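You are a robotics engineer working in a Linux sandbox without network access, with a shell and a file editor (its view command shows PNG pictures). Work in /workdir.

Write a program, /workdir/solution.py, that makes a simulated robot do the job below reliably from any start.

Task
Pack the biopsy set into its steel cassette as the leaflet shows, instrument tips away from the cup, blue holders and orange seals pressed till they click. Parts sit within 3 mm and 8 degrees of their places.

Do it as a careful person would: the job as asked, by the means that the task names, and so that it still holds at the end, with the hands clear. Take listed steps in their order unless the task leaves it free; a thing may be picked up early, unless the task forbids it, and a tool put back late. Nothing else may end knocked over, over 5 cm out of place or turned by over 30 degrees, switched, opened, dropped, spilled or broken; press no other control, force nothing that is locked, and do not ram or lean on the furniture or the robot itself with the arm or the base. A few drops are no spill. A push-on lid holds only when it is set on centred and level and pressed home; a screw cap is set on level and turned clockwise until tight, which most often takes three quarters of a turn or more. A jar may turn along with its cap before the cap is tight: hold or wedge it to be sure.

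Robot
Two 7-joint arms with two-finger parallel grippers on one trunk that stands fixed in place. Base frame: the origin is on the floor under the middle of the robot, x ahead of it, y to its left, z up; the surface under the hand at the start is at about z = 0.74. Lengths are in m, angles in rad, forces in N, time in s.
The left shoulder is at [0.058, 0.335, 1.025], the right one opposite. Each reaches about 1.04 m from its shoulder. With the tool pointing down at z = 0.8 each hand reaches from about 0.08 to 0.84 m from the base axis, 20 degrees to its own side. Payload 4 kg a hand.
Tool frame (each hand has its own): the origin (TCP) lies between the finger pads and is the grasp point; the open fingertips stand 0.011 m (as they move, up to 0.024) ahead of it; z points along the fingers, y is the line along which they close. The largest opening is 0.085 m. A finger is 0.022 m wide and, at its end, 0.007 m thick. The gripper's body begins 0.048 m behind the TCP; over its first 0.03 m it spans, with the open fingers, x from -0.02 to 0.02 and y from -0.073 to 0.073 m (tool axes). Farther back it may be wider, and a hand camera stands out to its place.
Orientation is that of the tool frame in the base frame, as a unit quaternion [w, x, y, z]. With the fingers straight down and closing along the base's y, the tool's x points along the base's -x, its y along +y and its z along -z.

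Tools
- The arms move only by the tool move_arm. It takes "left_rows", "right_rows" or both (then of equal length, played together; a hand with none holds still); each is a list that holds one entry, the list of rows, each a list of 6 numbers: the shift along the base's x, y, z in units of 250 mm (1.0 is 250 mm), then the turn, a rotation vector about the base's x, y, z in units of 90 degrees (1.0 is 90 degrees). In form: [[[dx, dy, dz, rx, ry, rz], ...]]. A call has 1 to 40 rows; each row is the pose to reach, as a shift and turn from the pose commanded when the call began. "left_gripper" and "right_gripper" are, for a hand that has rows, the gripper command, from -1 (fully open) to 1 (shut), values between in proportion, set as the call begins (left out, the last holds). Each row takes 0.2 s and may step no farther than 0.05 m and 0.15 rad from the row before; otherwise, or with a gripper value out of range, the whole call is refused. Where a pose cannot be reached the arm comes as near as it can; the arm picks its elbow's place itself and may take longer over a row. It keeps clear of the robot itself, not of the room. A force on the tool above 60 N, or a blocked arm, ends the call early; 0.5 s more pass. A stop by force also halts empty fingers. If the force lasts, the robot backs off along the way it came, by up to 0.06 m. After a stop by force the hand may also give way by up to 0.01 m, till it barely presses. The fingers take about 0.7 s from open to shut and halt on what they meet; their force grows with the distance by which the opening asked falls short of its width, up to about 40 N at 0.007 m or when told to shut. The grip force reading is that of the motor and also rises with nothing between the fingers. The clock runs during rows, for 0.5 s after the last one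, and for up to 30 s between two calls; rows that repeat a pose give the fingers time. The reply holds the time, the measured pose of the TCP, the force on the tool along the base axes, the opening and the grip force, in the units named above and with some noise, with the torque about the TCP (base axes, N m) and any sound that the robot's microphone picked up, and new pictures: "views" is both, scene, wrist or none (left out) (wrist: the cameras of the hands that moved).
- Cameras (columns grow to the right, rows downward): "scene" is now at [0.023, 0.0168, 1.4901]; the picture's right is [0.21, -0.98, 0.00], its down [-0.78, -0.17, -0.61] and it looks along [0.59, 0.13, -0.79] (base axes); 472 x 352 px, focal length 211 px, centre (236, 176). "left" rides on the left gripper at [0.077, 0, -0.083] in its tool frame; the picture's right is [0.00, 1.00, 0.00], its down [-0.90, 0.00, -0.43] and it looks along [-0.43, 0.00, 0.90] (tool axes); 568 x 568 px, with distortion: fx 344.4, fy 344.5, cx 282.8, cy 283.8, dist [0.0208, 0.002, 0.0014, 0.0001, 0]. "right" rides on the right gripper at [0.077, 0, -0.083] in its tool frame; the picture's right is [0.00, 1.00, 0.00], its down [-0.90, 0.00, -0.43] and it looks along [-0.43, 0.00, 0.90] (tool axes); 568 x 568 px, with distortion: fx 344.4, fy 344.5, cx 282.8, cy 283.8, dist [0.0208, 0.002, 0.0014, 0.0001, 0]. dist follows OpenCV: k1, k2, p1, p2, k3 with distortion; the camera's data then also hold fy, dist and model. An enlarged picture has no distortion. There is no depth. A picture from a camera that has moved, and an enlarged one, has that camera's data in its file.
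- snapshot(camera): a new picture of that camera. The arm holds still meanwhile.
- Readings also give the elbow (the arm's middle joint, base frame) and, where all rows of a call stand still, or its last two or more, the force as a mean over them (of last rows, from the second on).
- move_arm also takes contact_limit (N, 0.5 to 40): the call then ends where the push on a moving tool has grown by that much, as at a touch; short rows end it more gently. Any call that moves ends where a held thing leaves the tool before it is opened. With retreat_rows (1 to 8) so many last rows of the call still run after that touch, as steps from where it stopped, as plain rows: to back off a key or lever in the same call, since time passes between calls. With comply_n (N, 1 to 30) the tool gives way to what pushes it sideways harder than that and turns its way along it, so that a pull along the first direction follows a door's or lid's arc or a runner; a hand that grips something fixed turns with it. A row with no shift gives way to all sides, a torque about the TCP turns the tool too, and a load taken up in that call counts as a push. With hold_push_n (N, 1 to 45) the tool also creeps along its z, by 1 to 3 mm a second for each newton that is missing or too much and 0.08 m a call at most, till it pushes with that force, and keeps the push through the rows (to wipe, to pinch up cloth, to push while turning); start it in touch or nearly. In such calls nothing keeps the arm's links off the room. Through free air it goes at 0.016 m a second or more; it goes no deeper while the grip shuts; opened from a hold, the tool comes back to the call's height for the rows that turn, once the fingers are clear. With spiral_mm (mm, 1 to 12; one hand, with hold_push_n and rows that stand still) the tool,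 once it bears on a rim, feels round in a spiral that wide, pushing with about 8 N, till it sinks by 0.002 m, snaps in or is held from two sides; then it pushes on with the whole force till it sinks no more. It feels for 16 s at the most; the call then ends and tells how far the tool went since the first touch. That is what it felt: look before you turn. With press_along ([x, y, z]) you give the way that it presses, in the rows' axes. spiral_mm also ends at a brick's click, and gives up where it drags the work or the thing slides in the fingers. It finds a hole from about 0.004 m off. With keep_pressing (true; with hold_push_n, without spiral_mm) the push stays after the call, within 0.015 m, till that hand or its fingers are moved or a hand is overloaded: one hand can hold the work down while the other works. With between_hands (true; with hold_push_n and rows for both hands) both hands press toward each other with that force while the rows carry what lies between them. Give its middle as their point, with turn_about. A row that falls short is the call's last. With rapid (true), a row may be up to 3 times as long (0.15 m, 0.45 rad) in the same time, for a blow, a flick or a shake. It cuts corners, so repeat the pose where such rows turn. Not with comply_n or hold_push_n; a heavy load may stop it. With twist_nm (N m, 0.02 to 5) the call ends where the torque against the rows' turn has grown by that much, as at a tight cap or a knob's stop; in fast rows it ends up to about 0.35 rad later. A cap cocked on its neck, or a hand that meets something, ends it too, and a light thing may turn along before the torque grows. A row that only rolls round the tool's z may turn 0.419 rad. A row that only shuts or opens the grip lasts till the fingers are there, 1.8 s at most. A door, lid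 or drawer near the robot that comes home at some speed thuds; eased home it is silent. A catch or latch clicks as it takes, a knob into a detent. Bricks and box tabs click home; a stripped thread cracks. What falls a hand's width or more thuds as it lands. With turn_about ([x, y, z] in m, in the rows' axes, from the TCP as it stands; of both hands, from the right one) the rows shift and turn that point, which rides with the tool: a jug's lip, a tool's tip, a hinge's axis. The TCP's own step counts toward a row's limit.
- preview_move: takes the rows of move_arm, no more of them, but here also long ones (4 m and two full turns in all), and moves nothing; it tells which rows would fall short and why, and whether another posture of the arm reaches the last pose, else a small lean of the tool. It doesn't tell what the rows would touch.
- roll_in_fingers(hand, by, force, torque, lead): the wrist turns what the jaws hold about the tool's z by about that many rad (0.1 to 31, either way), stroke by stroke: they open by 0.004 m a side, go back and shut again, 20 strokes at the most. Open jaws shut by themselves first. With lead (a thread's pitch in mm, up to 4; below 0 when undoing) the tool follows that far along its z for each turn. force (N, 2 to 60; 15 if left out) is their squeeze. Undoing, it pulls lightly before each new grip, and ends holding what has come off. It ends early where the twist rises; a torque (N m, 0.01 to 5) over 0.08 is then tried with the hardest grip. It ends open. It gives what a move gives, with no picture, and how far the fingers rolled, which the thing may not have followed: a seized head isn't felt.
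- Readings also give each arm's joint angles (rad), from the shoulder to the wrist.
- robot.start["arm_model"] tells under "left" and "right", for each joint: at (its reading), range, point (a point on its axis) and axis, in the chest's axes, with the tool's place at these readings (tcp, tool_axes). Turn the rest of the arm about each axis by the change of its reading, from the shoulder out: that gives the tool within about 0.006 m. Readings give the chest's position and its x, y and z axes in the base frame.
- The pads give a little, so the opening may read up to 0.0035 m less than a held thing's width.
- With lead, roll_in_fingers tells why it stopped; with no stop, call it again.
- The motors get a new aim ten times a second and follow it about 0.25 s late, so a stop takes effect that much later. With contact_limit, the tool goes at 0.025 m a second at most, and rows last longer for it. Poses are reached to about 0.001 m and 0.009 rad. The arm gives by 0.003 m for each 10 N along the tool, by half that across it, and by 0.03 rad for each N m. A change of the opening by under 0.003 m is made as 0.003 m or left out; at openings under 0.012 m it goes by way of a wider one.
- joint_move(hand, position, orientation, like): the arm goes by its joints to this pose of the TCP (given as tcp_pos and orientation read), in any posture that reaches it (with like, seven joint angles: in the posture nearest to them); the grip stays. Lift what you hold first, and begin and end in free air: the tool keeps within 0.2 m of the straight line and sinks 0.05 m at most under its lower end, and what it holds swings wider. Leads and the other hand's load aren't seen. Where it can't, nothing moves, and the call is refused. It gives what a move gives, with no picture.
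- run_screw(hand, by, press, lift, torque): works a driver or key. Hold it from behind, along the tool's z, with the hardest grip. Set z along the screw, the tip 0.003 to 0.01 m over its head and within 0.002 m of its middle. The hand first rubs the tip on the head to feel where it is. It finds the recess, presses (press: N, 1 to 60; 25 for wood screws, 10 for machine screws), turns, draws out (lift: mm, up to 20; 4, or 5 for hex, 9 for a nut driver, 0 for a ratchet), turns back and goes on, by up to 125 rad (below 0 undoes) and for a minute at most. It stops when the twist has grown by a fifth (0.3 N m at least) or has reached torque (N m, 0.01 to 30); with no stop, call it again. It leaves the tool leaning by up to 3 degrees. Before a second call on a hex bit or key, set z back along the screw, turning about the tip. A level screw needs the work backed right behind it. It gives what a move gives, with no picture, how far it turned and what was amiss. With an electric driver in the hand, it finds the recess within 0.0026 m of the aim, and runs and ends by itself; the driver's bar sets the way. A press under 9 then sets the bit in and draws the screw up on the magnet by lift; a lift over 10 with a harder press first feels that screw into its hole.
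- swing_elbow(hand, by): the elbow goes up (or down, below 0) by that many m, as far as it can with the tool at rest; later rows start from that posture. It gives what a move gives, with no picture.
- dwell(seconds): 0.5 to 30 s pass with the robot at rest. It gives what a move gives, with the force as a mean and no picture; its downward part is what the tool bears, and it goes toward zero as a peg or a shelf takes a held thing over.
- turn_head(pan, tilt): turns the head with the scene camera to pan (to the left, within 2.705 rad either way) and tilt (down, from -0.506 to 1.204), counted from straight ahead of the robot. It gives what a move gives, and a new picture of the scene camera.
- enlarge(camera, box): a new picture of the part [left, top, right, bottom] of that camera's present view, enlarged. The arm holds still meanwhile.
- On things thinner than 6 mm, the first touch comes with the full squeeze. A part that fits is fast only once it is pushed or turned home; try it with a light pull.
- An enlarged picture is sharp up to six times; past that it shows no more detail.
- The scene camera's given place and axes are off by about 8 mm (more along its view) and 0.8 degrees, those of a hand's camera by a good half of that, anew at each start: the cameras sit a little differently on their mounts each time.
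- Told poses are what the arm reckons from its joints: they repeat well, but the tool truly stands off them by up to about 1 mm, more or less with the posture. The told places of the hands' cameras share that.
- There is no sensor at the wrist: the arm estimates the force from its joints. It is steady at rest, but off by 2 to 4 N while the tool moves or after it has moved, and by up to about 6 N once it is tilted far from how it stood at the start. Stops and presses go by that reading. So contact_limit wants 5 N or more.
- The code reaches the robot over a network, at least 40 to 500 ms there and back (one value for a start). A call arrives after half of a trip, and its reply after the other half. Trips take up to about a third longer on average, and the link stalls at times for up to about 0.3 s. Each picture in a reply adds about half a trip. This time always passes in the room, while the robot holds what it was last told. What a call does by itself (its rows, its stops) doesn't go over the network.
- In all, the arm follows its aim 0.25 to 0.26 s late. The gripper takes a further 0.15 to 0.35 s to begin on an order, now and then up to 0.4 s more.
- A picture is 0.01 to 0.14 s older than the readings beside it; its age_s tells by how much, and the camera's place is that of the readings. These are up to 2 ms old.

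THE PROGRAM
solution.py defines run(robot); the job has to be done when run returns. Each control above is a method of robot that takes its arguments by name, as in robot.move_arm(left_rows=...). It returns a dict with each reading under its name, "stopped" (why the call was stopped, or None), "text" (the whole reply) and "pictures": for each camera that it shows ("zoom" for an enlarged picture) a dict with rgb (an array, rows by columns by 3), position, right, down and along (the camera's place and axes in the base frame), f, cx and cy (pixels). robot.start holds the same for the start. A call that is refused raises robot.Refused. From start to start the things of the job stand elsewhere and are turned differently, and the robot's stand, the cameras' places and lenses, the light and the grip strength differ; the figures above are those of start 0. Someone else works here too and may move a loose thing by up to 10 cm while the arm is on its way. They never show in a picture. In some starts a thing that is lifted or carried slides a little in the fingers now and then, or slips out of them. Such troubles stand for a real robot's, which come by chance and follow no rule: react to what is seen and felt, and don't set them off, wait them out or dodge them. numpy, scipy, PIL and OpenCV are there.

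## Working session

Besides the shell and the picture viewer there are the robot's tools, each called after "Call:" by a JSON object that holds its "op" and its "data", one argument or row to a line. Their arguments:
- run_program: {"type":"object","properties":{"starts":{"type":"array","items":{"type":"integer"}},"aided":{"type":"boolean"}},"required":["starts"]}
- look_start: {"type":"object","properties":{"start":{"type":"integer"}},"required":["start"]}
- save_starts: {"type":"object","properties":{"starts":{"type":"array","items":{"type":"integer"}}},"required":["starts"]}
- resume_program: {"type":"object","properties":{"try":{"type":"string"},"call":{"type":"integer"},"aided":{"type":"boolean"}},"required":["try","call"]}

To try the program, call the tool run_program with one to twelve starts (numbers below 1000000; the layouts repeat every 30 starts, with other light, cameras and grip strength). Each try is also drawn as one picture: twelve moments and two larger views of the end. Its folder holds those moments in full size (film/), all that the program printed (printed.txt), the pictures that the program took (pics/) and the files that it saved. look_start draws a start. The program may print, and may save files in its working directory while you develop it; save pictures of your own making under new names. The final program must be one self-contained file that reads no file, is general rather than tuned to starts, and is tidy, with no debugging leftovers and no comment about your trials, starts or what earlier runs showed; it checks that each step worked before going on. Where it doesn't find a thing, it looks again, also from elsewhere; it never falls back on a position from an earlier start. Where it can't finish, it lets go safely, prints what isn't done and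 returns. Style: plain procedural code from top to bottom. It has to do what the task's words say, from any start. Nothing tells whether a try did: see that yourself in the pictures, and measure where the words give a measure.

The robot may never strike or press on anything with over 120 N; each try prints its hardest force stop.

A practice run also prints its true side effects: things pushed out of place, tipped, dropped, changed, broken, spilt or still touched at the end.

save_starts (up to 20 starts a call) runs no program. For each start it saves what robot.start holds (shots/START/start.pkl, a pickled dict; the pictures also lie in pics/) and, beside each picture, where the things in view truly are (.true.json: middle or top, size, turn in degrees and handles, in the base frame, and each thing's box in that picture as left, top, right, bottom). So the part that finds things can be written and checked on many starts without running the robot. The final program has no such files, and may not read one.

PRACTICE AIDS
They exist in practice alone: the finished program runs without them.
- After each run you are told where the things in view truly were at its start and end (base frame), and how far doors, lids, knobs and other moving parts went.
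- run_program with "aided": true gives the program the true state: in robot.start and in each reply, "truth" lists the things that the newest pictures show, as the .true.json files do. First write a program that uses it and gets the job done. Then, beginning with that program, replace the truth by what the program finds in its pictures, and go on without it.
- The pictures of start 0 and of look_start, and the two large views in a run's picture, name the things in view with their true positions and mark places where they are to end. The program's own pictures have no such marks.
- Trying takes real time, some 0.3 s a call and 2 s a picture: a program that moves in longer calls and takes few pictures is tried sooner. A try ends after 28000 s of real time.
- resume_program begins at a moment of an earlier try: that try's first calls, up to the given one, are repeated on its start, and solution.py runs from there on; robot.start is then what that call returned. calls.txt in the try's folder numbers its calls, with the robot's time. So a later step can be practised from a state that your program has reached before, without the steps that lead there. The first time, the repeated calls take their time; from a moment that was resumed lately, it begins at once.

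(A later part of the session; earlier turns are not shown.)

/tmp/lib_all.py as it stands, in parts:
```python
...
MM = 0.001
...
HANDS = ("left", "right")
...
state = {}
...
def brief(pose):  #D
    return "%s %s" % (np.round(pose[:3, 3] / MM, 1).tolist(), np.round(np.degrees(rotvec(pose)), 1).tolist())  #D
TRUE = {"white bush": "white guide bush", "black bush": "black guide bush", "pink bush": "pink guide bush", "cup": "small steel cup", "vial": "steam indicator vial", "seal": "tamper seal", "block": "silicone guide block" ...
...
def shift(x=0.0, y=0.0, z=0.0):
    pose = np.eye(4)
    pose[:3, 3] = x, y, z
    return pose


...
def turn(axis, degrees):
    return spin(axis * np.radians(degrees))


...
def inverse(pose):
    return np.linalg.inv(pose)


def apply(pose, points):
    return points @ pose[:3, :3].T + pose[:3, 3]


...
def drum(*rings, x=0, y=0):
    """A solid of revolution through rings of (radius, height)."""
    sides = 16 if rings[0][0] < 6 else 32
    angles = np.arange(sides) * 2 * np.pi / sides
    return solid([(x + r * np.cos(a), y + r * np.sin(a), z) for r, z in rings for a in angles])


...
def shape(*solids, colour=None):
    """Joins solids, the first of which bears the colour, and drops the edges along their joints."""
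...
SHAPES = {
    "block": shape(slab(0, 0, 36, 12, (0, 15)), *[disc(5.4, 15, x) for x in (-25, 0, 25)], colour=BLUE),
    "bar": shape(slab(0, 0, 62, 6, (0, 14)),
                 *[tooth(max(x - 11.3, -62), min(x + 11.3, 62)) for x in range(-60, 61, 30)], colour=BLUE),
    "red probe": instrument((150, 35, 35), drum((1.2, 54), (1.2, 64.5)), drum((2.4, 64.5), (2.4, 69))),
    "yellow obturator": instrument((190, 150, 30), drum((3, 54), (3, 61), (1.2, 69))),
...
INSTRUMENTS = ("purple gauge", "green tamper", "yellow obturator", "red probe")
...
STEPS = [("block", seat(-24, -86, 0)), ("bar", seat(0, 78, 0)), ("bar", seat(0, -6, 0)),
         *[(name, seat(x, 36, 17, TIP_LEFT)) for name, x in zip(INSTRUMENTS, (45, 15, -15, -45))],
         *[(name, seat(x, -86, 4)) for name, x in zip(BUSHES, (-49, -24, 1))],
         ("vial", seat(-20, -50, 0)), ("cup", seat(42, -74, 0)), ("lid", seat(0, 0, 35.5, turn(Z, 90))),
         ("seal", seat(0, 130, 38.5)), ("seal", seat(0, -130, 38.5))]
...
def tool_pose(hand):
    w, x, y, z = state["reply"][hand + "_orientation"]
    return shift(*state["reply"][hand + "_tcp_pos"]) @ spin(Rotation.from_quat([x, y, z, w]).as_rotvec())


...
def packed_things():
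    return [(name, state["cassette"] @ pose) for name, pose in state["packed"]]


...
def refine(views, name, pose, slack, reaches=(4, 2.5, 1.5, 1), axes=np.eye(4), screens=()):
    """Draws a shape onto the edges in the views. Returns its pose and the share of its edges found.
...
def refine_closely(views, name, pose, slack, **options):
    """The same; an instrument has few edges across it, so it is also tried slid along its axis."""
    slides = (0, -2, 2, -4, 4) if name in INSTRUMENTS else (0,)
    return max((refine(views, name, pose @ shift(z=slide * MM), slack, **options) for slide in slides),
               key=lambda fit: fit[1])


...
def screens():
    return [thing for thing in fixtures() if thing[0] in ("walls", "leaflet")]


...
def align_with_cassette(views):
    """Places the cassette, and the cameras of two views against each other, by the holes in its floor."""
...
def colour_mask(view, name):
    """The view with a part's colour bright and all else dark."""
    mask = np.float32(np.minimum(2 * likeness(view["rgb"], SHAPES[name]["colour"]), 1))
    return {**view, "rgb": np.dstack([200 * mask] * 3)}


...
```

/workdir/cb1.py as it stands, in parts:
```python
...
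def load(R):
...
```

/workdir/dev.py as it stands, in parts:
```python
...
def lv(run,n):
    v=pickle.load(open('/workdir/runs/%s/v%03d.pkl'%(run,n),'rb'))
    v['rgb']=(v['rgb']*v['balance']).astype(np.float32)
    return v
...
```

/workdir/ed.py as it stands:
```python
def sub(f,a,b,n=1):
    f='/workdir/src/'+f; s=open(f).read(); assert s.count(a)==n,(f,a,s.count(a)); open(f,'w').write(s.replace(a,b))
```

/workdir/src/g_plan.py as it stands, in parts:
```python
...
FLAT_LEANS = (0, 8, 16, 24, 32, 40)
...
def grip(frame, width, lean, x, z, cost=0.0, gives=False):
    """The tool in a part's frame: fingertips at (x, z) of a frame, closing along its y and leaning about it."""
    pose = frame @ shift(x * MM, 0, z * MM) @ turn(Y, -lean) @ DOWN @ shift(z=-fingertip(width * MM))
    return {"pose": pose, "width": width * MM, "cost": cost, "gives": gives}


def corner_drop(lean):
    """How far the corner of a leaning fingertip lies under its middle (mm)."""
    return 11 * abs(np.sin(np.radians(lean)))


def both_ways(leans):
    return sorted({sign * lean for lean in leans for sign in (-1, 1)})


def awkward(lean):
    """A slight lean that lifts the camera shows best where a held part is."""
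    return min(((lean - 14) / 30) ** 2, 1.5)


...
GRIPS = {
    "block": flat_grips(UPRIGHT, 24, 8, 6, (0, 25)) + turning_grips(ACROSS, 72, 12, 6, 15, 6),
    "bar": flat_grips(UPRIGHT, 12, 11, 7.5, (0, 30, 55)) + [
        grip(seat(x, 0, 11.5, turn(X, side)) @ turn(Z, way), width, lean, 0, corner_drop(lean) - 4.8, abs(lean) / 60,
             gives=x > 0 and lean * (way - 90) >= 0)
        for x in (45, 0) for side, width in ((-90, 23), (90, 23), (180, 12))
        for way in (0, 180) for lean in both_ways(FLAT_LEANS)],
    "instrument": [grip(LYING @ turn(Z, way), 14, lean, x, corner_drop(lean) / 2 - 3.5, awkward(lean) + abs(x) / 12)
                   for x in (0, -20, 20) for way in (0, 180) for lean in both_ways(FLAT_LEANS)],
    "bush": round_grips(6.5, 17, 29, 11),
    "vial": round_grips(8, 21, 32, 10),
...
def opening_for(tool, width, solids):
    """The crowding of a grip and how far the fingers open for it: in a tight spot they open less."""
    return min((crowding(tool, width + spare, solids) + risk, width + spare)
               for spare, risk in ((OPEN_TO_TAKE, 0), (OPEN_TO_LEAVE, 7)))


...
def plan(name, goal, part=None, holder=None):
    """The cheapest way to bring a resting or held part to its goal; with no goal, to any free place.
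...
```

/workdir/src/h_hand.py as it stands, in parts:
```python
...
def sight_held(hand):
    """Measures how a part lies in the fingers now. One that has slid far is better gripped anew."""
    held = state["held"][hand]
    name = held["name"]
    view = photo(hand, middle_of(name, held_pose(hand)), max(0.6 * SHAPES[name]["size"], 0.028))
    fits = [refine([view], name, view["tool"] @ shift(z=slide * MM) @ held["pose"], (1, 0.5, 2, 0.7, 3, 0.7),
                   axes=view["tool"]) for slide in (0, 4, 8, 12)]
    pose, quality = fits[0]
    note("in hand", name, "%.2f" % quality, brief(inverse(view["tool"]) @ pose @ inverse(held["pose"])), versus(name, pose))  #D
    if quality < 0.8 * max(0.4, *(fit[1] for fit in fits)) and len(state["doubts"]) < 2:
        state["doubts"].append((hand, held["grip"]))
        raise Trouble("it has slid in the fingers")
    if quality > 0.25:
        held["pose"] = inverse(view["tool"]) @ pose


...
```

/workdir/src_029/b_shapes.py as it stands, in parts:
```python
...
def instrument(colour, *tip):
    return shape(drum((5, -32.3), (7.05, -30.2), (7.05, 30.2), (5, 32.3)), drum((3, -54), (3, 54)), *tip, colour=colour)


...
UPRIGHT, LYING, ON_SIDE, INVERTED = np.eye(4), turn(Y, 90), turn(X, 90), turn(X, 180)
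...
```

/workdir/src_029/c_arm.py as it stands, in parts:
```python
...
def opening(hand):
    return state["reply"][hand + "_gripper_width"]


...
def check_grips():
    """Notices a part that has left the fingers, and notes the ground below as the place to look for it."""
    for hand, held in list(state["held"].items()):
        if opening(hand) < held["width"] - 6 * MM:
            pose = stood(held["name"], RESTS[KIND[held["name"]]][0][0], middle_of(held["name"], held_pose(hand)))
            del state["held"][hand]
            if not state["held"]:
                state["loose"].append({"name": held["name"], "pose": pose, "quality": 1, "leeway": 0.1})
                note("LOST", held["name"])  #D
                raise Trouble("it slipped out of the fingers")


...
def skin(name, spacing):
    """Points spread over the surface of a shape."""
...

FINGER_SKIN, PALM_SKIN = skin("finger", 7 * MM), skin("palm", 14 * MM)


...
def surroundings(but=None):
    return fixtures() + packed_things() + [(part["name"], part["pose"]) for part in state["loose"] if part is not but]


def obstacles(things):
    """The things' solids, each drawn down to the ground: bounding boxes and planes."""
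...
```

View /workdir/m.png

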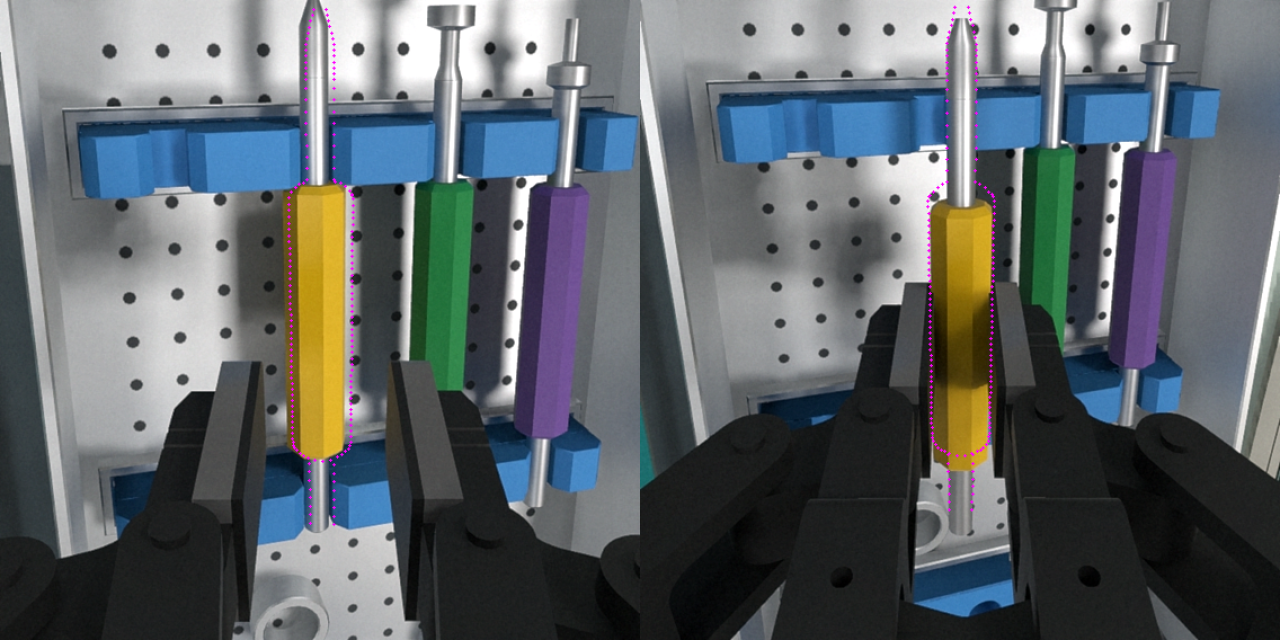

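```bash
cd /workdir && nproc && cat > ax4.py <<'EOF'
from dev import *
import re,os,dev
from multiprocessing import Pool
cv2.setNumThreads(1)
cases=[]
for R in sorted(glob.glob('runs/029*')+glob.glob('runs/030*')):
    last=None
    for l in open(R+'/log.txt'):
        m=re.search(r'photo (\d+)',l)
        if m: last=int(m.group(1))
        m=re.search(r'(last look|in hand|CHECK) (red probe|yellow obturator|green tamper|purple gauge).*TRUE',l)
        if m and os.path.exists(R+'/v%03d.pkl'%last): cases.append((R[5:],last,m.group(1),m.group(2)))
def mk(r):
    def ins(colour,*tip): return shape(drum((5, -32.3), (r, -30.2), (r, 30.2), (5, 32.3)), drum((3, -54), (3, 54)), *tip, colour=colour)
    return {n:ins(SHAPES[n]['colour'],*SHAPES[n]['solids'][2:]) for n in INSTRUMENTS}
MODELS={r:mk(r) for r in (7.05,6.8)}
def plain(views,name,pose,slack,**o): return refine(views,name,pose,slack,**o)
def multi(views,name,pose,slack,**o): return refine_closely(views,name,pose,slack,**o)
def guided(views,name,pose,slack,**o):
    g=[colour_mask(v,name) for v in views]
    p=refine_closely(g,name,pose,slack,**o)[0]
    return refine(views,name,p,slack,**o)
def guided2(views,name,pose,slack,**o):
    g=[colour_mask(v,name) for v in views]
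    p=refine(g,name,pose,slack,**o)[0]
    p=refine(g,name,p,(0.1,0.1,15,0.1,0.1,0.1),(7,4,2.5),axes=p,screens=o.get('screens',()))[0]
    return refine(views,name,p,slack,**o)
METH=[plain,multi,guided,guided2]
def one(c):
    R,n,kind,name=c; v=lv(R,n); state.update(v['state']); views=[v]
    dev.note=lambda *a:None
    t=[t for t in state['truth'] if t['name']==TRUE[name]][0]
    if kind=='in hand': pose=v['tool']@list(state['held'].values())[0]['pose']; slack=(1, 0.5, 2, 0.7, 3, 0.7); opt=dict(axes=v['tool'])
    elif kind=='last look': pose=[p for p in state['loose'] if p['name']==name][0]['pose']; slack=(1.5, 1.5, 0.3, 0.3, 0.3, 1.5); opt=dict(screens=screens())
    else:
        views=[lv(R,n-1),v]; align_with_cassette(views); pose=state['cassette']@dict(STEPS)[name]; slack=[3]*6; opt=dict(screens=screens()+[x for x in packed_things() if x[0]!=name])
    k=SHAPES[name]['corners']; mid=(k.max(0)+k.min(0))/2
    def err(p): return (apply(p,mid)-t['centre'])@p[:3,2]/MM
    pose=pose@shift(z=-err(pose)*MM)
    out=[]
    for r in MODELS:
        SHAPES.update(MODELS[r])
        out.append([[ (lambda f:(err(f[0]),f[1]))(m(views,name,pose@shift(z=d*MM),slack,**opt)) for d in (0,-3.5,3.5)] for m in METH])
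    return out
if __name__=='__main__':
    with Pool(8) as P: res=np.array(P.map(one,cases))
    pickle.dump((cases,res),open('/tmp/ax4.pkl','wb'))
    for kind in ('last look','in hand','CHECK'):
        s=res[[c[2]==kind for c in cases]]; print(kind,len(s))
        for i,r in enumerate(MODELS):
            for j,m in enumerate(METH):
                e=s[:,i,j,:,0]; q=s[:,i,j,0,1]
                print('  ',r,'%-8s'%m.__name__,'mean',e.mean(0),'sd',e.std(0),'>2.2:',(abs(e-e[:,0].mean())>2.2).sum(0),'q %.2f min %.2f'%(q.mean(),q.min()))
EOF
time OMP_NUM_THREADS=1 python3 ax4.py
```

```text
2
last look 93
   7.05 plain    mean [-0.19 -3.39  3.21] sd [0.6  0.79 0.55] >2.2: [ 0 81 91] q 0.72 min 0.27
   7.05 multi    mean [-0.23 -0.32 -0.08] sd [0.91 0.73 0.82] >2.2: [2 0 3] q 0.73 min 0.34
   7.05 guided   mean [-0.12 -0.29  0.02] sd [0.94 0.71 1.38] >2.2: [4 0 5] q 0.73 min 0.49
   7.05 guided2  mean [-0.28 -0.42 -0.14] sd [0.8 1.  0.9] >2.2: [1 4 3] q 0.73 min 0.51
   6.8 plain    mean [-0.21 -3.33  3.13] sd [0.61 0.77 0.59] >2.2: [ 0 80 90] q 0.72 min 0.30
   6.8 multi    mean [-0.23 -0.37 -0.2 ] sd [0.92 0.79 0.82] >2.2: [3 2 2] q 0.73 min 0.32
   6.8 guided   mean [-0.23 -0.31 -0.23] sd [0.93 0.74 0.84] >2.2: [2 0 2] q 0.74 min 0.58
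   6.8 guided2  mean [-0.28 -0.42 -0.14] sd [0.8  0.93 0.9 ] >2.2: [1 4 3] q 0.74 min 0.59
in hand 86
   7.05 plain    mean [ 0.02 -3.5   3.31] sd [0.41 0.41 0.49] >2.2: [ 0 86 85] q 0.68 min 0.48
   7.05 multi    mean [-0.08 -0.08  0.02] sd [0.7  0.72 0.56] >2.2: [0 2 0] q 0.68 min 0.52
   7.05 guided   mean [-0.25 -0.43  0.55] sd [1.46 1.11 1.7 ] >2.2: [10  7  9] q 0.67 min 0.43
   7.05 guided2  mean [ 0.01 -0.92  0.77] sd [0.45 1.76 1.43] >2.2: [ 0 27 25] q 0.67 min 0.48
   6.8 plain    mean [ 0.01 -3.5   3.27] sd [0.4  0.42 0.47] >2.2: [ 0 86 85] q 0.73 min 0.61
   6.8 multi    mean [-0.07 -0.08  0.02] sd [0.7  0.71 0.58] >2.2: [0 2 0] q 0.73 min 0.61
   6.8 guided   mean [-0.31 -0.58  0.2 ] sd [1.3  1.28 1.02] >2.2: [8 6 8] q 0.71 min 0.62
   6.8 guided2  mean [-0.05 -0.88  0.6 ] sd [0.52 1.67 1.43] >2.2: [ 1 24 24] q 0.73 min 0.60
CHECK 121
   7.05 plain    mean [-0.09 -3.01  3.14] sd [0.61 0.79 0.86] >2.2: [  0 100 102] q 0.75 min 0.59
   7.05 multi    mean [-0.09 -0.11 -0.08] sd [0.63 0.62 0.62] >2.2: [0 0 0] q 0.75 min 0.59
   7.05 guided   mean [-0.09 -0.14 -0.09] sd [0.62 0.84 0.62] >2.2: [0 1 0] q 0.74 min 0.58
   7.05 guided2  mean [-0.09 -0.35 -0.09] sd [0.62 1.02 0.62] >2.2: [0 8 0] q 0.74 min 0.58
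   6.8 plain    mean [-0.1  -2.96  3.02] sd [0.6  0.8  0.92] >2.2: [ 0 95 96] q 0.77 min 0.63
   6.8 multi    mean [-0.1  -0.11 -0.08] sd [0.62 0.61 0.61] >2.2: [0 0 0] q 0.77 min 0.63
   6.8 guided   mean [-0.11 -0.1  -0.1 ] sd [0.63 0.63 0.63] >2.2: [0 0 0] q 0.77 min 0.63
   6.8 guided2  mean [-0.1  -0.44 -0.1 ] sd [0.63 1.17 0.63] >2.2: [ 0 11  0] q 0.77 min 0.63
real	5m58.058s
user	11m28.187s
sys	0m12.767s
```

```bash
cd /workdir && cat > e.py <<'EOF'
from ed import sub
sub('b_shapes.py','(7.05, -30.2), (7.05, 30.2)','(6.8, -30.2), (6.8, 30.2)')
sub('h_hand.py','''    fits = [refine([view], name, view["tool"] @ shift(z=slide * MM) @ held["pose"], (1, 0.5, 2, 0.7, 3, 0.7),
                   axes=view["tool"]) for slide in (0, 4, 8, 12)]
''','''    fits = [refine_closely([view], name, view["tool"] @ shift(z=slide * MM) @ held["pose"], (1, 0.5, 2, 0.7, 3, 0.7),
                           axes=view["tool"]) for slide in (0, 4, 8, 12)]
''')
sub('c_arm.py','''FINGER_SKIN, PALM_SKIN = skin("finger", 7 * MM), skin("palm", 14 * MM)
''','''# Close points across the fingertip keep a thin wall from passing between them.
TIP_LINES = [np.linspace((x, *a), (x, *b), 16) * MM
             for x in (-11, 11) for a, b in (((0, 0), (7.5, 0)), ((7, -2), (13.5, -7)))]
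FINGER_SKIN, PALM_SKIN = np.vstack([skin("finger", 7 * MM), *TIP_LINES]), skin("palm", 14 * MM)
''')
sub('c_arm.py','''if opening(hand) < held["width"] - 6 * MM:''','''if opening(hand) < max(held["width"] - 6 * MM, MM):''')
sub('g_plan.py','''    "instrument": [grip(LYING @ turn(Z, way), 14, lean, x, corner_drop(lean) / 2 - 3.5, awkward(lean) + abs(x) / 12)
                   for x in (0, -20, 20) for way in (0, 180) for lean in both_ways(FLAT_LEANS)],
''','''    "instrument": [grip(LYING @ turn(Z, way), width, lean, x, corner_drop(lean) / 2 - 3.5, awkward(lean) + abs(x) / 12)
                   for x, width in ((0, 14), (-20, 14), (20, 14), (-44, 6), (44, 6)) for way in (0, 180)
                   for lean in both_ways(FLAT_LEANS if width > 6 else (0, 8))],
''')
EOF
python3 e.py && cat > pl5.py <<'EOF'
from dev import *
import dev,time
print(len(FINGER_SKIN),len(PALM_SKIN))
for R,n,name in (('030_start154',93,'red probe'),):
    v=lv(R,n); state.update(v['state']); state['doubts']=[]
    part=[p for p in state['loose'] if p['name']==name][0]; print(brief(inverse(state['cassette'])@part['pose']))
    goal=state['cassette']@[s for s in STEPS if s[0]==name][0][1]
    t=time.time(); st=plan(name,goal,part); print(time.time()-t)
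    for a,h,g,p in st[:1]:
        ch=GRIPS['instrument'][g]; print(opening_for(p@ch['pose'],ch['width'],obstacles(surroundings(but=part))))
EOF
python3 pl5.py
```

```text
622 2100
[-83.9, 106.3, 9.5] [-70.2, 78.2, 61.1]
plan red probe 11.78 877 | take left g77 3.8 [639, 199, 776, 0, 0, 84] | place left g77 3.9 [756, 261, 776, 0, -8, 0] | take left g16 0.3 [716, 261, 776, 0, 0, 0] | seat left g16 0.8 [673, 86, 788, 0, 0, 90]
2.6470112800598145
(np.float64(0.05667231889176413), 0.014)
```

```bash
cd /workdir && grep -n ' 79[0-3]\.' runs/030_start154/calls.txt | cut -c1-200; head -3 runs/030_start154/calls.txt | cut -c1-200; ls src_0*/t_*
```

```text
457:457 791.8 s move_arm
1 7.0 s move_arm
2 10.9 s move_arm
3 16.0 s move_arm
src_022/t_capture.py
src_022/t_drop.py
src_023/t_capture.py
src_023/t_drop.py
src_024/t_capture.py
src_024/t_drop.py
src_025/t_capture.py
src_025/t_drop.py
src_026/t_capture.py
src_026/t_drop.py
src_027/t_capture.py
src_027/t_drop.py
src_029/t_axial.py
src_029/t_capture.py
src_029/t_drop.py
```

```bash
cd /workdir && cat > mkresume.py <<'EOF'
import sys,pickle,base64
# mkresume.py run_dir n [steps]: dev harness that takes its knowledge from view n of an earlier try
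st=pickle.load(open('runs/%s/v%03d.pkl'%(sys.argv[1],int(sys.argv[2])),'rb'))['state']
st={k:st[k] for k in ('mount','skew','balance','cassette','board','leaflet','loose','held','packed','refuted','doubts')}
steps=int(sys.argv[3]) if len(sys.argv)>3 else 99
open('src/t_resume.py','w').write(open('src/z_run.py').read()+'''

def get_ready():
    import base64
    state.update(pickle.loads(base64.b64decode(%r)))
    state["aim"] = {hand: tool_pose(hand) for hand in HANDS}
    state["lens"] = {hand: state["robot"].snapshot(camera=hand)["pictures"][hand] for hand in HANDS}
    del STEPS[len(state["packed"]) + %d:]
'''%(base64.b64encode(pickle.dumps(st)),steps))
EOF
python3 mkresume.py 030_start154 91 1 && ./build.sh t_resume.py
```

```text
1805 solution.py
```

Call:
{"op": "resume_program", "data": {
  "try": "030_start154",
  "call": 457,
  "aided": true
}}

```text
start 154: the program ran to its end; ended at 938 s after 79 calls; force stops 0; side effects: none; picture: runs/031_start154/film.png
truly, at the start (base frame, m): ball probe middle [0.568, 0.254, 0.765], turned 180.0 degrees; blunt obturator middle [0.568, 0.322, 0.765], turned 180.0 degrees; tissue tamper middle [0.568, 0.22, 0.765], turned 180.0 degrees; depth gauge middle [0.567, 0.289, 0.765], turned -180.0 degrees; white guide bush middle [0.66, -0.175, 0.762], turned -90.0 degrees; black guide bush middle [0.675, -0.231, 0.762], turned 171.0 degrees; pink guide bush middle [0.566, -0.312, 0.754], turned -18.0 degrees; small steel cup middle [0.862, -0.29, 0.754], turned 47.0 degrees; steam indicator vial middle [0.448, 0.056, 0.756], turned 50.0 degrees; cassette lid middle [0.552, 0.05, 0.766], turned -90.0 degrees; notched silicone bar middle [0.572, 0.425, 0.746], turned -6.0 degrees; notched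 silicone bar middle [0.784, 0.424, 0.746], turned -34.0 degrees; silicone guide block middle [0.745, -0.205, 0.755], turned -90.0 degrees; tamper seal middle [0.438, 0.175, 0.748], turned -148.0 degrees; tamper seal middle [0.434, -0.144, 0.748], turned -118.0 degrees; biopsy set board middle [0.635, 0.05, 0.755], turned -90.0 degrees
truly, at the end (base frame, m): ball probe middle [0.67, 0.094, 0.769], turned -90.0 degrees; blunt obturator middle [0.7, 0.091, 0.769], turned -90.0 degrees; tissue tamper middle [0.731, 0.096, 0.769], turned -90.0 degrees; depth gauge middle [0.761, 0.094, 0.769], turned -90.0 degrees; small steel cup middle [0.862, -0.29, 0.754], turned 47.0 degrees; cassette lid middle [0.552, 0.05, 0.766], turned -90.0 degrees; notched silicone bar middle [0.716, 0.128, 0.764], turned 90.0 degrees; notched silicone bar middle [0.716, 0.044, 0.764], turned 90.0 degrees; silicone guide block middle [0.692, -0.036, 0.76], turned -90.0 degrees; tamper seal middle [0.434, -0.144, 0.748], turned -118.0 degrees
Mishap with the red probe: the fingers missed it
The set is packed and sealed.
```

```bash
cd /workdir && L=runs/031_start154/log.txt; grep -v 'stock\|photo\|  cassette' $L | sed -n '/plan red/,/in hand/p' | cut -c1-250 | head -60
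```

```text
 799.9    11 plan red probe 11.65 930 | take right g71 3.8 [614, 113, 782, -37, -33, 85] | place right g71 4.0 [515, -206, 776, 6, -6, 90] | take left g6 0.3 [515, -155, 776, -6, -6, -90] | seat left g6 0.6 [673, 89, 789, -6, -6, -90]
 813.4    11      l [359.6, 520.1, 1029.8] [-1.3, 4.9, 31.3] err [-0.4, 0.1, -0.2] F [0.9, -1.6, 0.7] w 0.0848 0.1
 813.4    11 opens 8
 819.0    11      r [582.7, 112.9, 814.2] [-36.5, -32.6, 85.4] err [-0.0, 0.6, 0.1] F [-0.1, 0.7, -0.5] w 0.014 0.2
 820.2    11 last look red probe 0.68 0.75 [-1.4, 0.8, -0.4] [0.0, 0.0, 0.4] TRUE est-true [0.2, 0.3, 0.3] yaw -96.0 tilt 120 (est 98.1)
 821.6    11      r [597.5, 114.0, 797.3] [-36.7, -32.7, 85.7] err [-0.2, 0.6, 0.0] F [0.6, 0.1, -0.8] w 0.014 0.1
 822.7    11      r [597.2, 113.7, 797.2] [-37.0, -33.2, 85.6] err [-0.7, 0.6, -0.0] F [1.5, 0.9, -1.3] w 0.014 0.0
 823.9    11      r [597.9, 112.9, 797.5] [-36.6, -32.8, 85.8] err [-0.3, -0.0, 0.2] F [1.5, 0.7, -0.7] w 0.014 0.0
 825.0    11      r [597.9, 112.8, 797.4] [-36.6, -32.7, 85.7] err [-0.2, -0.5, 0.3] F [1.5, 0.7, -0.8] w 0.014 0.1
 827.8    11      r [612.6, 114.1, 785.2] [-36.3, -33.2, 85.6] err [-0.9, 0.4, 3.8] F [0.6, 0.4, -0.7] w 0.0136 0.0 stopped in row 9 (right hand): the force on the tool changed by as much as was asked; the commanded pose now lies on the row's line, a
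 829.5    11      r [580.5, 112.8, 816.1] [-36.4, -33.0, 85.7] err [-0.6, -0.3, -1.2] F [1.3, 0.7, -1.0] w 0.014 0.1
 829.5    11 TROUBLE red probe the fingers missed it
 835.1    11      r [360.4, -520.0, 1030.9] [1.4, 4.8, -31.9] err [0.4, 0.0, 0.9] F [-1.4, 0.4, -0.7] w 0.014 0.0
 839.0    11      l [617.4, 220.5, 881.2] [-1.2, -13.1, -11.6] err [-0.5, -0.5, -0.7] F [-0.4, -0.7, 0.9] w 0.0848 0.1
 842.2    11      l [512.1, 135.0, 877.0] [-3.4, -18.0, -23.9] err [-0.7, -0.1, -0.4] F [-0.9, -0.2, 2.6] w 0.0848 0.0
 843.4    12 examine red probe 0.65/0 0.65/1 [633.7, 156.1, 759.3] [-69.5, 79.0, 61.7] TRUE est-true [1.5, -0.5, -0.7] yaw -96.0 tilt 120 (est 97.9)
 843.4    12 settled [633.7, 156.1, 760.6] [-70.1, 78.2, 61.0] TRUE est-true [1.5, -0.5, 0.5] yaw -96.0 tilt 120 (est 97.9)
 843.4    15 plan red probe 11.78 883 | take left g77 3.9 [638, 199, 776, 0, 0, 84] | place left g77 3.9 [756, 261, 776, 0, -8, 0] | take left g16 0.3 [716, 261, 776, 0, 0, 0] | seat left g16 0.8 [673, 86, 788, 0, 0, 90]
 843.4    15 opens 8
 852.0    15      l [638.2, 199.1, 820.5] [0.1, -0.0, 83.4] err [-0.2, 0.1, -0.1] F [-1.1, -0.5, 1.3] w 0.0136 0.0
 853.2    15 last look red probe 0.73 0.72 [-0.5, 1.4, -0.4] [0.1, -0.0, -0.1] TRUE est-true [1.0, 0.9, 0.1] yaw -96.0 tilt 120 (est 97.9)
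 854.6    15      l [637.9, 199.8, 797.6] [-0.0, -0.1, 83.3] err [-0.1, -0.6, 0.3] F [-1.9, 0.3, 0.7] w 0.0136 0.0
 855.8    15      l [638.0, 200.2, 797.2] [-0.0, -0.1, 83.3] err [-0.1, -0.6, 0.1] F [-0.6, 0.6, -0.1] w 0.0136 0.0
 856.9    15      l [637.8, 200.3, 797.1] [0.1, -0.1, 83.8] err [-0.3, -0.6, -0.0] F [-1.5, 0.1, -0.5] w 0.0136 0.0
 859.3    15      l [637.8, 200.8, 775.0] [0.1, -0.1, 83.8] err [-0.3, -0.1, -0.3] F [2.1, -0.8, 1.0] w 0.0136 0.0
 860.6    15      l [637.7, 200.8, 775.0] [0.1, -0.1, 83.8] err [-0.4, -0.1, -0.3] F [1.3, -0.9, 1.1] w 0.006 33.0
 862.2    15      l [637.8, 200.3, 805.0] [0.1, -0.1, 83.8] err [-0.3, -0.6, -0.3] F [-1.7, -0.4, -0.5] w 0.006 33.3
 866.4    15      l [756.5, 261.0, 815.4] [0.1, -8.3, -0.3] err [-0.4, -0.1, -0.7] F [-1.7, -0.7, -0.1] w 0.006 33.4
 867.5    15      l [756.7, 261.1, 805.7] [-0.0, -8.3, -0.3] err [-0.2, -0.0, -0.4] F [-0.9, -0.4, 1.8] w 0.006 33.6
 868.7    15      l [756.6, 261.2, 806.2] [-0.0, -7.8, 0.2] err [-0.4, 0.1, -0.2] F [-0.5, 0.3, 2.3] w 0.006 34.1
 871.6    15      l [757.1, 260.8, 774.9] [-0.0, -7.8, 0.2] err [0.1, -0.3, 0.6] F [-0.1, -1.9, 0.8] w 0.006 33.3
 872.8    15      l [756.8, 260.9, 774.9] [-0.0, -7.8, 0.2] err [-0.3, 0.1, -0.3] F [-0.7, -1.8, 0.8] w 0.006 33.7
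 874.0    15      l [756.7, 260.9, 774.7] [-0.0, -7.8, 0.2] err [-0.4, 0.1, -0.5] F [-1.0, -1.8, 0.4] w 0.01 0.1
 875.7    15      l [756.7, 261.0, 819.6] [-0.0, -7.8, 0.2] err [0.0, 0.1, -0.1] F [-0.6, -0.4, 0.3] w 0.01 0.0
 877.9    15      l [595.2, 220.0, 870.5] [-1.7, -18.1, -12.3] err [-1.2, -0.4, -0.6] F [-0.8, 0.0, -0.1] w 0.0852 0.0
 881.1    15      l [691.9, 317.9, 875.5] [-0.1, -12.9, -2.0] err [-0.2, -0.5, -0.1] F [0.1, -0.6, 0.5] w 0.0852 0.0
 882.4    22 examine red probe 0.56/0 0.58/1 [715.1, 262.0, 752.8] [106.0, 34.7, 106.1] TRUE est-true [1.6, 1.0, -1.1] yaw 180.0 tilt 112 (est 89.8)
 882.4    22 settled [715.2, 261.9, 755.5] [0.2, 90.0, -0.2] TRUE est-true [1.7, 0.9, 1.5] yaw 180.0 tilt 112 (est 90.0)
 882.4    23 plan red probe 1.02 33 | take left g16 0.2 [715, 262, 776, 0, 0, 0] | seat left g16 0.8 [673, 86, 788, 0, 0, 90]
 882.4    23 opens 8
 891.8    23      l [715.3, 261.4, 819.9] [0.3, 0.0, -0.6] err [0.1, -0.5, -0.7] F [-1.4, -0.9, 2.1] w 0.0224 0.0
 893.0    23 last look red probe 0.56 0.70 [1.2, 0.2, -0.1] [-0.0, -0.0, -0.1] TRUE est-true [2.8, 1.0, 1.5] yaw 180.0 tilt 112 (est 90.0)
 894.4    23      l [716.0, 261.5, 797.4] [0.3, 0.0, -0.5] err [-0.3, -0.6, -0.2] F [-0.3, -1.3, 0.6] w 0.0224 0.0
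 895.6    23      l [716.2, 261.5, 797.7] [0.3, -0.1, -0.5] err [-0.3, -0.9, 0.0] F [-0.3, -1.5, 0.5] w 0.0224 0.1
 896.7    23      l [716.7, 262.2, 797.2] [-0.2, -0.1, -0.5] err [0.1, -0.6, -0.4] F [-1.9, 1.3, 0.3] w 0.0224 0.0
 897.9    23      l [716.7, 262.2, 797.4] [-0.2, -0.1, -0.5] err [0.3, -0.5, -0.4] F [-2.1, 1.2, 0.2] w 0.0224 0.0
 900.2    23      l [716.3, 262.1, 775.6] [-0.2, -0.1, -0.5] err [-0.1, -0.6, -0.4] F [-2.0, -0.1, -0.7] w 0.0224 0.0
 901.6    23      l [716.3, 262.1, 775.9] [-0.3, -0.2, -0.0] err [-0.1, -0.6, -0.1] F [-2.2, 0.0, 0.7] w 0.0128 35.0
 903.0    23      l [716.1, 262.5, 806.2] [-0.2, -0.2, -0.0] err [-0.3, -0.2, 0.2] F [-0.4, -1.7, 0.7] w 0.0128 35.0
 907.9    23      l [672.6, 86.0, 809.0] [0.4, -0.1, 89.8] err [-0.1, 0.2, -0.3] F [-0.7, -1.2, -2.8] w 0.0128 35.2
 909.2    24 in hand red probe 0.71 [-1.6, -0.2, 3.1] [-0.0, -0.0, -0.1] TRUE est-true [0.5, 0.9, -1.0] yaw -90.0 tilt 113 (est 89.8)
```

```bash
cd /workdir && cat > tb.sh <<'EOF'
#!/bin/bash
# tb.sh run pattern before after
grep -v 'stock\|  cassette' runs/$1/log.txt | grep -B${3:-10} -A${4:-1} "TROUBLE $2" | sed 's/  */ /g; s/, /,/g; s/TRUE est-true/T/; s/the commanded pose.*//' | cut -c1-215
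EOF
chmod +x tb.sh; ./tb.sh 030_start137 bar 10; echo; ./tb.sh 030_start138 block 12; echo;  ./tb.sh 030_start138 "cup the fing" 14 0
```

```text
 242.0 55 l [542.0,23.8,903.0] [-31.4,-0.6,27.2] err [-0.0,-0.4,0.1] F [0.7,-1.1,0.7] w 0.0219 43.8
 243.3 55 photo 34 left
 243.3 55 in hand bar 0.55 [-0.5,-0.5,1.2] [0.0,0.1,0.2] T [0.5,1.0,-1.7] yaw 120.0 tilt 60 (est 59.8)
 247.7 55 r [517.7,-72.4,920.3] [61.4,0.8,18.7] err [0.2,0.7,-0.0] F [0.2,0.2,3.5] w 0.0197 0.0
 249.0 55 photo 35 right
 249.0 55 last look bar 0.84 0.72 [-1.5,0.0,1.5] [-0.3,0.1,0.0] T [-1.0,0.1,-0.2] yaw 120.0 tilt 60 (est 59.6)
 250.3 55 r [511.2,-48.5,908.9] [61.4,1.2,18.5] err [-0.1,0.4,0.5] F [-1.4,2.4,5.6] w 0.0197 0.1
 251.4 55 r [511.3,-48.6,908.7] [61.4,1.2,18.5] err [-0.1,0.5,0.6] F [-1.4,2.4,5.7] w 0.0197 0.1
 253.7 55 r [507.9,-33.2,899.2] [61.5,1.2,18.5] err [0.2,-2.9,1.6] F [2.0,2.5,4.4] w 0.0197 0.1 stopped in row 8 (right hand): the force on the tool changed by as much as was asked; 
 255.5 55 r [516.1,-72.5,921.3] [60.8,0.8,18.7] err [0.5,-0.6,0.4] F [0.5,0.6,3.0] w 0.0197 0.0
 255.5 55 TROUBLE bar the fingers missed it
 255.5 56 plan bar 0.97 14 | place left g37 1.0 [634,357,766,0,8,0]

 172.2 47 examine block 0.87/0 0.87/1 [782.3,-215.9,747.0] [-0.4,-0.1,92.1] T [0.2,0.1,-0.4] yaw 2.0 tilt 0 (est 0.4)
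 172.2 47 settled [782.1,-215.8,747.7] [-0.0,-0.0,92.2] T [0.1,0.2,0.2] yaw 2.0 tilt 0 (est 0.0)
 172.2 50 plan block 3.71 12 | take right g7 3.1 [777,-222,785,4,-22,93] | seat right g7 0.6 [735,-36,785,0,-16,0]
 172.2 50 opens 8
 180.1 50 r [767.3,-223.1,828.7] [3.6,-21.9,92.9] err [-0.3,-0.3,-0.4] F [1.6,-0.6,-2.2] w 0.0315 0.0
 181.4 50 photo 28 right
 181.4 50 last look block 0.91 0.89 [0.3,0.4,-0.1] [0.0,-0.1,-0.1] T [0.4,0.5,0.1] yaw 2.0 tilt 0 (est 0.1)
 182.9 50 r [772.7,-222.1,806.0] [3.6,-22.1,92.9] err [0.1,0.2,-0.4] F [2.4,-0.5,-0.4] w 0.0315 0.0
 185.3 50 r [777.0,-222.1,785.4] [3.6,-22.1,92.9] err [-0.1,0.0,0.0] F [0.4,-1.0,-0.5] w 0.0315 0.1
 186.5 50 r [777.6,-222.5,787.9] [3.4,-22.2,92.7] err [0.5,-0.4,2.5] F [0.9,-1.1,1.9] w 0.0 25.3 stopped in row 1 (right hand): the held thing left the tool; 
 187.7 50 r [777.6,-222.5,787.7] [3.5,-22.0,92.8] err [0.0,0.0,-0.2] F [1.4,0.2,-1.6] w 0.0319 0.1
 189.5 50 r [768.0,-222.9,831.8] [3.4,-22.2,92.7] err [-0.2,-0.0,0.1] F [0.2,0.3,0.3] w 0.0319 0.1
 189.5 50 TROUBLE block the fingers missed it
 193.2 50 r [760.3,-273.2,877.4] [1.0,-13.2,4.9] err [0.2,-0.0,0.1] F [1.1,1.1,-2.5] w 0.0847 0.0

1209.0 120 r [416.8,-144.8,878.8] [3.0,-12.6,30.6] err [-0.3,0.5,0.9] F [4.6,2.3,0.5] w 0.0851 0.0 stops so far: 1
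1210.3 120 photo 133 right
1210.3 128 examine cup 0.57/0 0.57/1 [501.4,-166.1,740.8] [-5.9,-5.4,0.2] T [-1.9,-1.7,-3.3] yaw 73.0 tilt 18 (est 8.0)
1210.3 128 settled [501.4,-166.1,743.8] [-5.9,-5.4,0.2] T [-1.9,-1.7,-0.3] yaw 73.0 tilt 18 (est 8.0)
1210.3 129 plan cup 0.47 3 | take right g14 0.2 [501,-172,779,13,-15,105] | seat right g14 0.3 [798,-27,787,3,-24,15]
1210.3 129 opens 8
1222.7 129 r [498.3,-172.5,824.1] [12.9,-15.2,105.1] err [0.5,-0.2,0.1] F [1.1,1.5,0.9] w 0.0445 0.1 stops so far: 1
1224.1 129 photo 134 right
1224.1 129 last look cup 0.59 0.73 [-1.0,0.3,-0.0] [-0.0,-0.0,0.1] T [-2.9,-1.4,-0.3] yaw 73.0 tilt 18 (est 8.0)
1225.5 129 r [498.1,-171.5,801.3] [12.9,-15.2,105.1] err [-0.1,0.1,0.2] F [-1.4,-0.5,1.5] w 0.0445 0.0 stops so far: 1
1227.9 129 r [500.0,-171.5,778.8] [12.9,-15.2,105.1] err [0.4,-0.3,-0.1] F [-0.1,0.5,1.8] w 0.0445 0.1 stops so far: 1
1229.9 129 r [500.7,-171.2,780.8] [12.6,-15.4,105.1] err [1.1,0.0,1.9] F [1.1,-0.4,3.4] w 0.0376 31.6 stops so far: 1
1231.1 129 r [499.3,-171.4,778.8] [12.6,-15.4,105.1] err [-0.3,-0.2,-0.1] F [1.4,0.8,0.2] w 0.0452 0.0 stops so far: 1
1233.2 129 r [496.4,-171.9,823.9] [12.6,-15.6,105.0] err [-0.1,0.3,0.2] F [-0.1,-1.7,-1.0] w 0.0452 0.2 stops so far: 1
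1233.2 129 TROUBLE cup the fingers missed it
```

```bash
cd /workdir && ./tb.sh 030_start153 "bar" 6 1; echo; ./tb.sh 030_start155 bar 6 1; echo; ./tb.sh 030_start156 bar 3 0;  ./tb.sh 030_start152 cup 3 0; sed -n '/TROUBLE cup the fing/,/STEP lid/p' runs/030_start138/log.txt | grep 'examine\|TROUBLE\|plan\|settled' | cut -c1-200
```

```text
 238.0 56 l [662.0,259.0,776.9] [-4.1,6.1,95.6] err [0.5,0.4,-0.5] F [0.6,0.1,-0.5] w 0.0307 0.1
 239.2 56 l [662.0,259.0,777.0] [-4.1,6.1,95.6] err [0.5,0.4,-0.4] F [0.7,0.0,-0.3] w 0.0221 37.7
 240.7 56 l [661.5,258.2,806.8] [-4.1,6.1,95.6] err [-0.0,-0.4,-0.6] F [-0.1,-1.7,-1.1] w 0.0221 37.5
 245.8 56 l [461.6,21.8,901.8] [-29.5,7.9,-29.2] err [0.6,0.1,0.0] F [0.5,-1.8,0.7] w 0.0221 37.8
 247.1 56 photo 34 left
 247.1 56 in hand bar 0.36 [0.2,-0.2,0.3] [0.1,-1.1,0.3] T [0.3,1.1,1.9] yaw 55.0 tilt 59 (est 59.9)
 247.1 56 TROUBLE bar it has slid in the fingers
 247.1 57 plan bar 1.83 13 | place left g71 1.8 [590,356,765,0,0,0]
--
 399.5 67 l [382.9,106.7,766.7] [6.8,6.0,-98.5] err [0.6,-1.1,-0.4] F [-0.7,0.5,1.2] w 0.0307 0.0 stops so far: 1
 400.8 67 l [382.9,106.7,767.0] [6.8,6.0,-98.5] err [0.6,-1.1,-0.1] F [-0.7,0.7,1.4] w 0.0221 37.5 stops so far: 1
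 402.2 67 l [382.3,106.7,797.3] [6.8,5.9,-98.5] err [-0.0,-1.1,0.2] F [-1.6,-0.9,-1.8] w 0.0221 37.9 stops so far: 1
 407.3 67 l [541.9,23.3,903.1] [-31.2,0.1,27.4] err [0.1,-0.9,-0.0] F [-1.1,0.2,0.1] w 0.0221 37.8 stops so far: 1
 408.7 67 photo 47 left
 408.7 67 in hand bar 0.32 [-0.1,-0.0,1.1] [-0.0,-0.0,-0.4] T [-0.7,0.8,1.6] yaw 126.0 tilt 60 (est 60.2)
 408.7 67 TROUBLE bar it has slid in the fingers
 408.7 68 plan bar 1.97 13 | place left g37 2.0 [683,356,767,0,8,0]

 227.0 58 l [783.7,273.2,770.5] [-11.1,-9.2,13.0] err [-0.1,-0.2,-0.2] F [-1.6,-0.4,-1.7] w 0.0311 0.0
 228.3 58 l [783.7,273.3,770.5] [-11.1,-9.2,13.0] err [-0.1,-0.1,-0.2] F [-1.7,-0.8,-1.4] w 0.0227 40.7
 229.7 58 l [784.6,273.5,800.7] [-11.1,-9.2,13.0] err [0.8,0.1,-0.0] F [-0.8,-0.3,-0.5] w 0.0224 40.9
 233.5 58 l [457.1,24.1,902.8] [-31.4,0.4,-27.3] err [-0.9,0.0,0.1] F [-0.2,-1.2,-0.1] w 0.0224 41.1
 234.8 58 photo 34 left
 234.8 58 in hand bar 0.38 [0.0,-0.4,0.1] [-0.0,-0.0,-0.0] T [-0.4,1.9,4.4] yaw 60.0 tilt 72 (est 59.9)
 234.8 58 TROUBLE bar it has slid in the fingers
 234.8 59 plan bar 1.97 11 | place left g72 2.0 [675,306,766,0,-8,0]

 250.3 56 l [445.5,243.1,809.3] [0.0,0.2,-63.9] err [-0.2,-0.4,-0.4] F [-0.3,1.3,2.2] w 0.0308 0.1
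 251.9 56 photo 33 left
 251.9 56 last look bar 0.01 0.00 [0.0,0.0,0.0] [0.0,0.0,-0.0] T [-63.0,11.9,0.2] yaw 29.0 tilt 90 (est 90.0)
 251.9 56 TROUBLE bar it is no longer there
1052.5 115 r [824.6,-270.2,818.8] [0.1,-23.7,0.1] err [-0.2,-0.2,-0.6] F [2.4,-1.2,-0.2] w 0.0444 0.0 stops so far: 2
1053.8 115 photo 123 right
1053.8 115 last look cup 0.01 0.57 [-0.0,-0.0,-0.0] [-0.0,0.0,-0.0] T [20.2,-61.0,-0.0] yaw 23.0 tilt 0 (est 0.0)
1053.8 115 TROUBLE cup it is no longer there
1233.2   129 TROUBLE cup the fingers missed it
1307.2   151 examine cup 0.15/0 0.26/1 [520.5, 106.7, 771.1] [-122.1, -0.1, 132.1] TRUE est-true [6.5, 269.8, 14.2] yaw 72.0 tilt 17 (est 85.5)
1330.3   162 examine cup 0.23/0 0.25/1 [645.8, 65.0, 793.9] [52.1, 77.4, 53.1] TRUE est-true [159.8, 228.0, 36.2] yaw 72.0 tilt 17 (est 88.9)
1410.3   190 examine cup 0.30/0 0.34/1 [550.0, 311.7, 809.7] [-0.6, 94.0, -0.8] TRUE est-true [64.0, 474.7, 50.8] yaw 72.0 tilt 17 (est 94.0)
1431.4   200 examine cup 0.16/0 0.35/1 [490.7, 245.6, 806.0] [-27.5, 90.8, -25.8] TRUE est-true [4.7, 408.6, 47.1] yaw 72.0 tilt 17 (est 93.7)
1482.7   210 TROUBLE cup it is nowhere to be seen
1493.8   219 examine cup 0.56/0 0.56/1 [502.7, -167.9, 742.5] [-9.3, -12.1, -2.6] TRUE est-true [-0.2, -2.6, -1.9] yaw 72.0 tilt 17 (est 15.3)
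1493.8   219 settled [502.7, -167.9, 745.4] [-9.3, -12.1, -2.6] TRUE est-true [-0.2, -2.6, 0.9] yaw 72.0 tilt 17 (est 15.3)
1493.8   219 plan cup 0.93 3 | take left g14 0.2 [501, -154, 778, -19, -31, -122] | seat left g14 0.7 [798, -22, 787, -3, -24, -15]
1562.2   223 examine purple gauge 0.75/0 0.75/1 [809.0, 81.9, 769.2] [-69.1, 69.3, 69.6] TRUE est-true [-0.0, -0.6, 0.2] yaw -90.0 tilt 15 (est 89.9)
1562.2   223 settled [809.0, 81.9, 769.2] [-69.3, 69.1, 69.4] TRUE est-true [-0.0, -0.6, 0.2] yaw -90.0 tilt 15 (est 89.9)
1562.2   226 plan purple gauge 24.07 449 | take left g7 22.1 [804, 88, 789, -1, -24, -91] | seat left g7 2.0 [804, 92, 789, -1, -24, -91]
```

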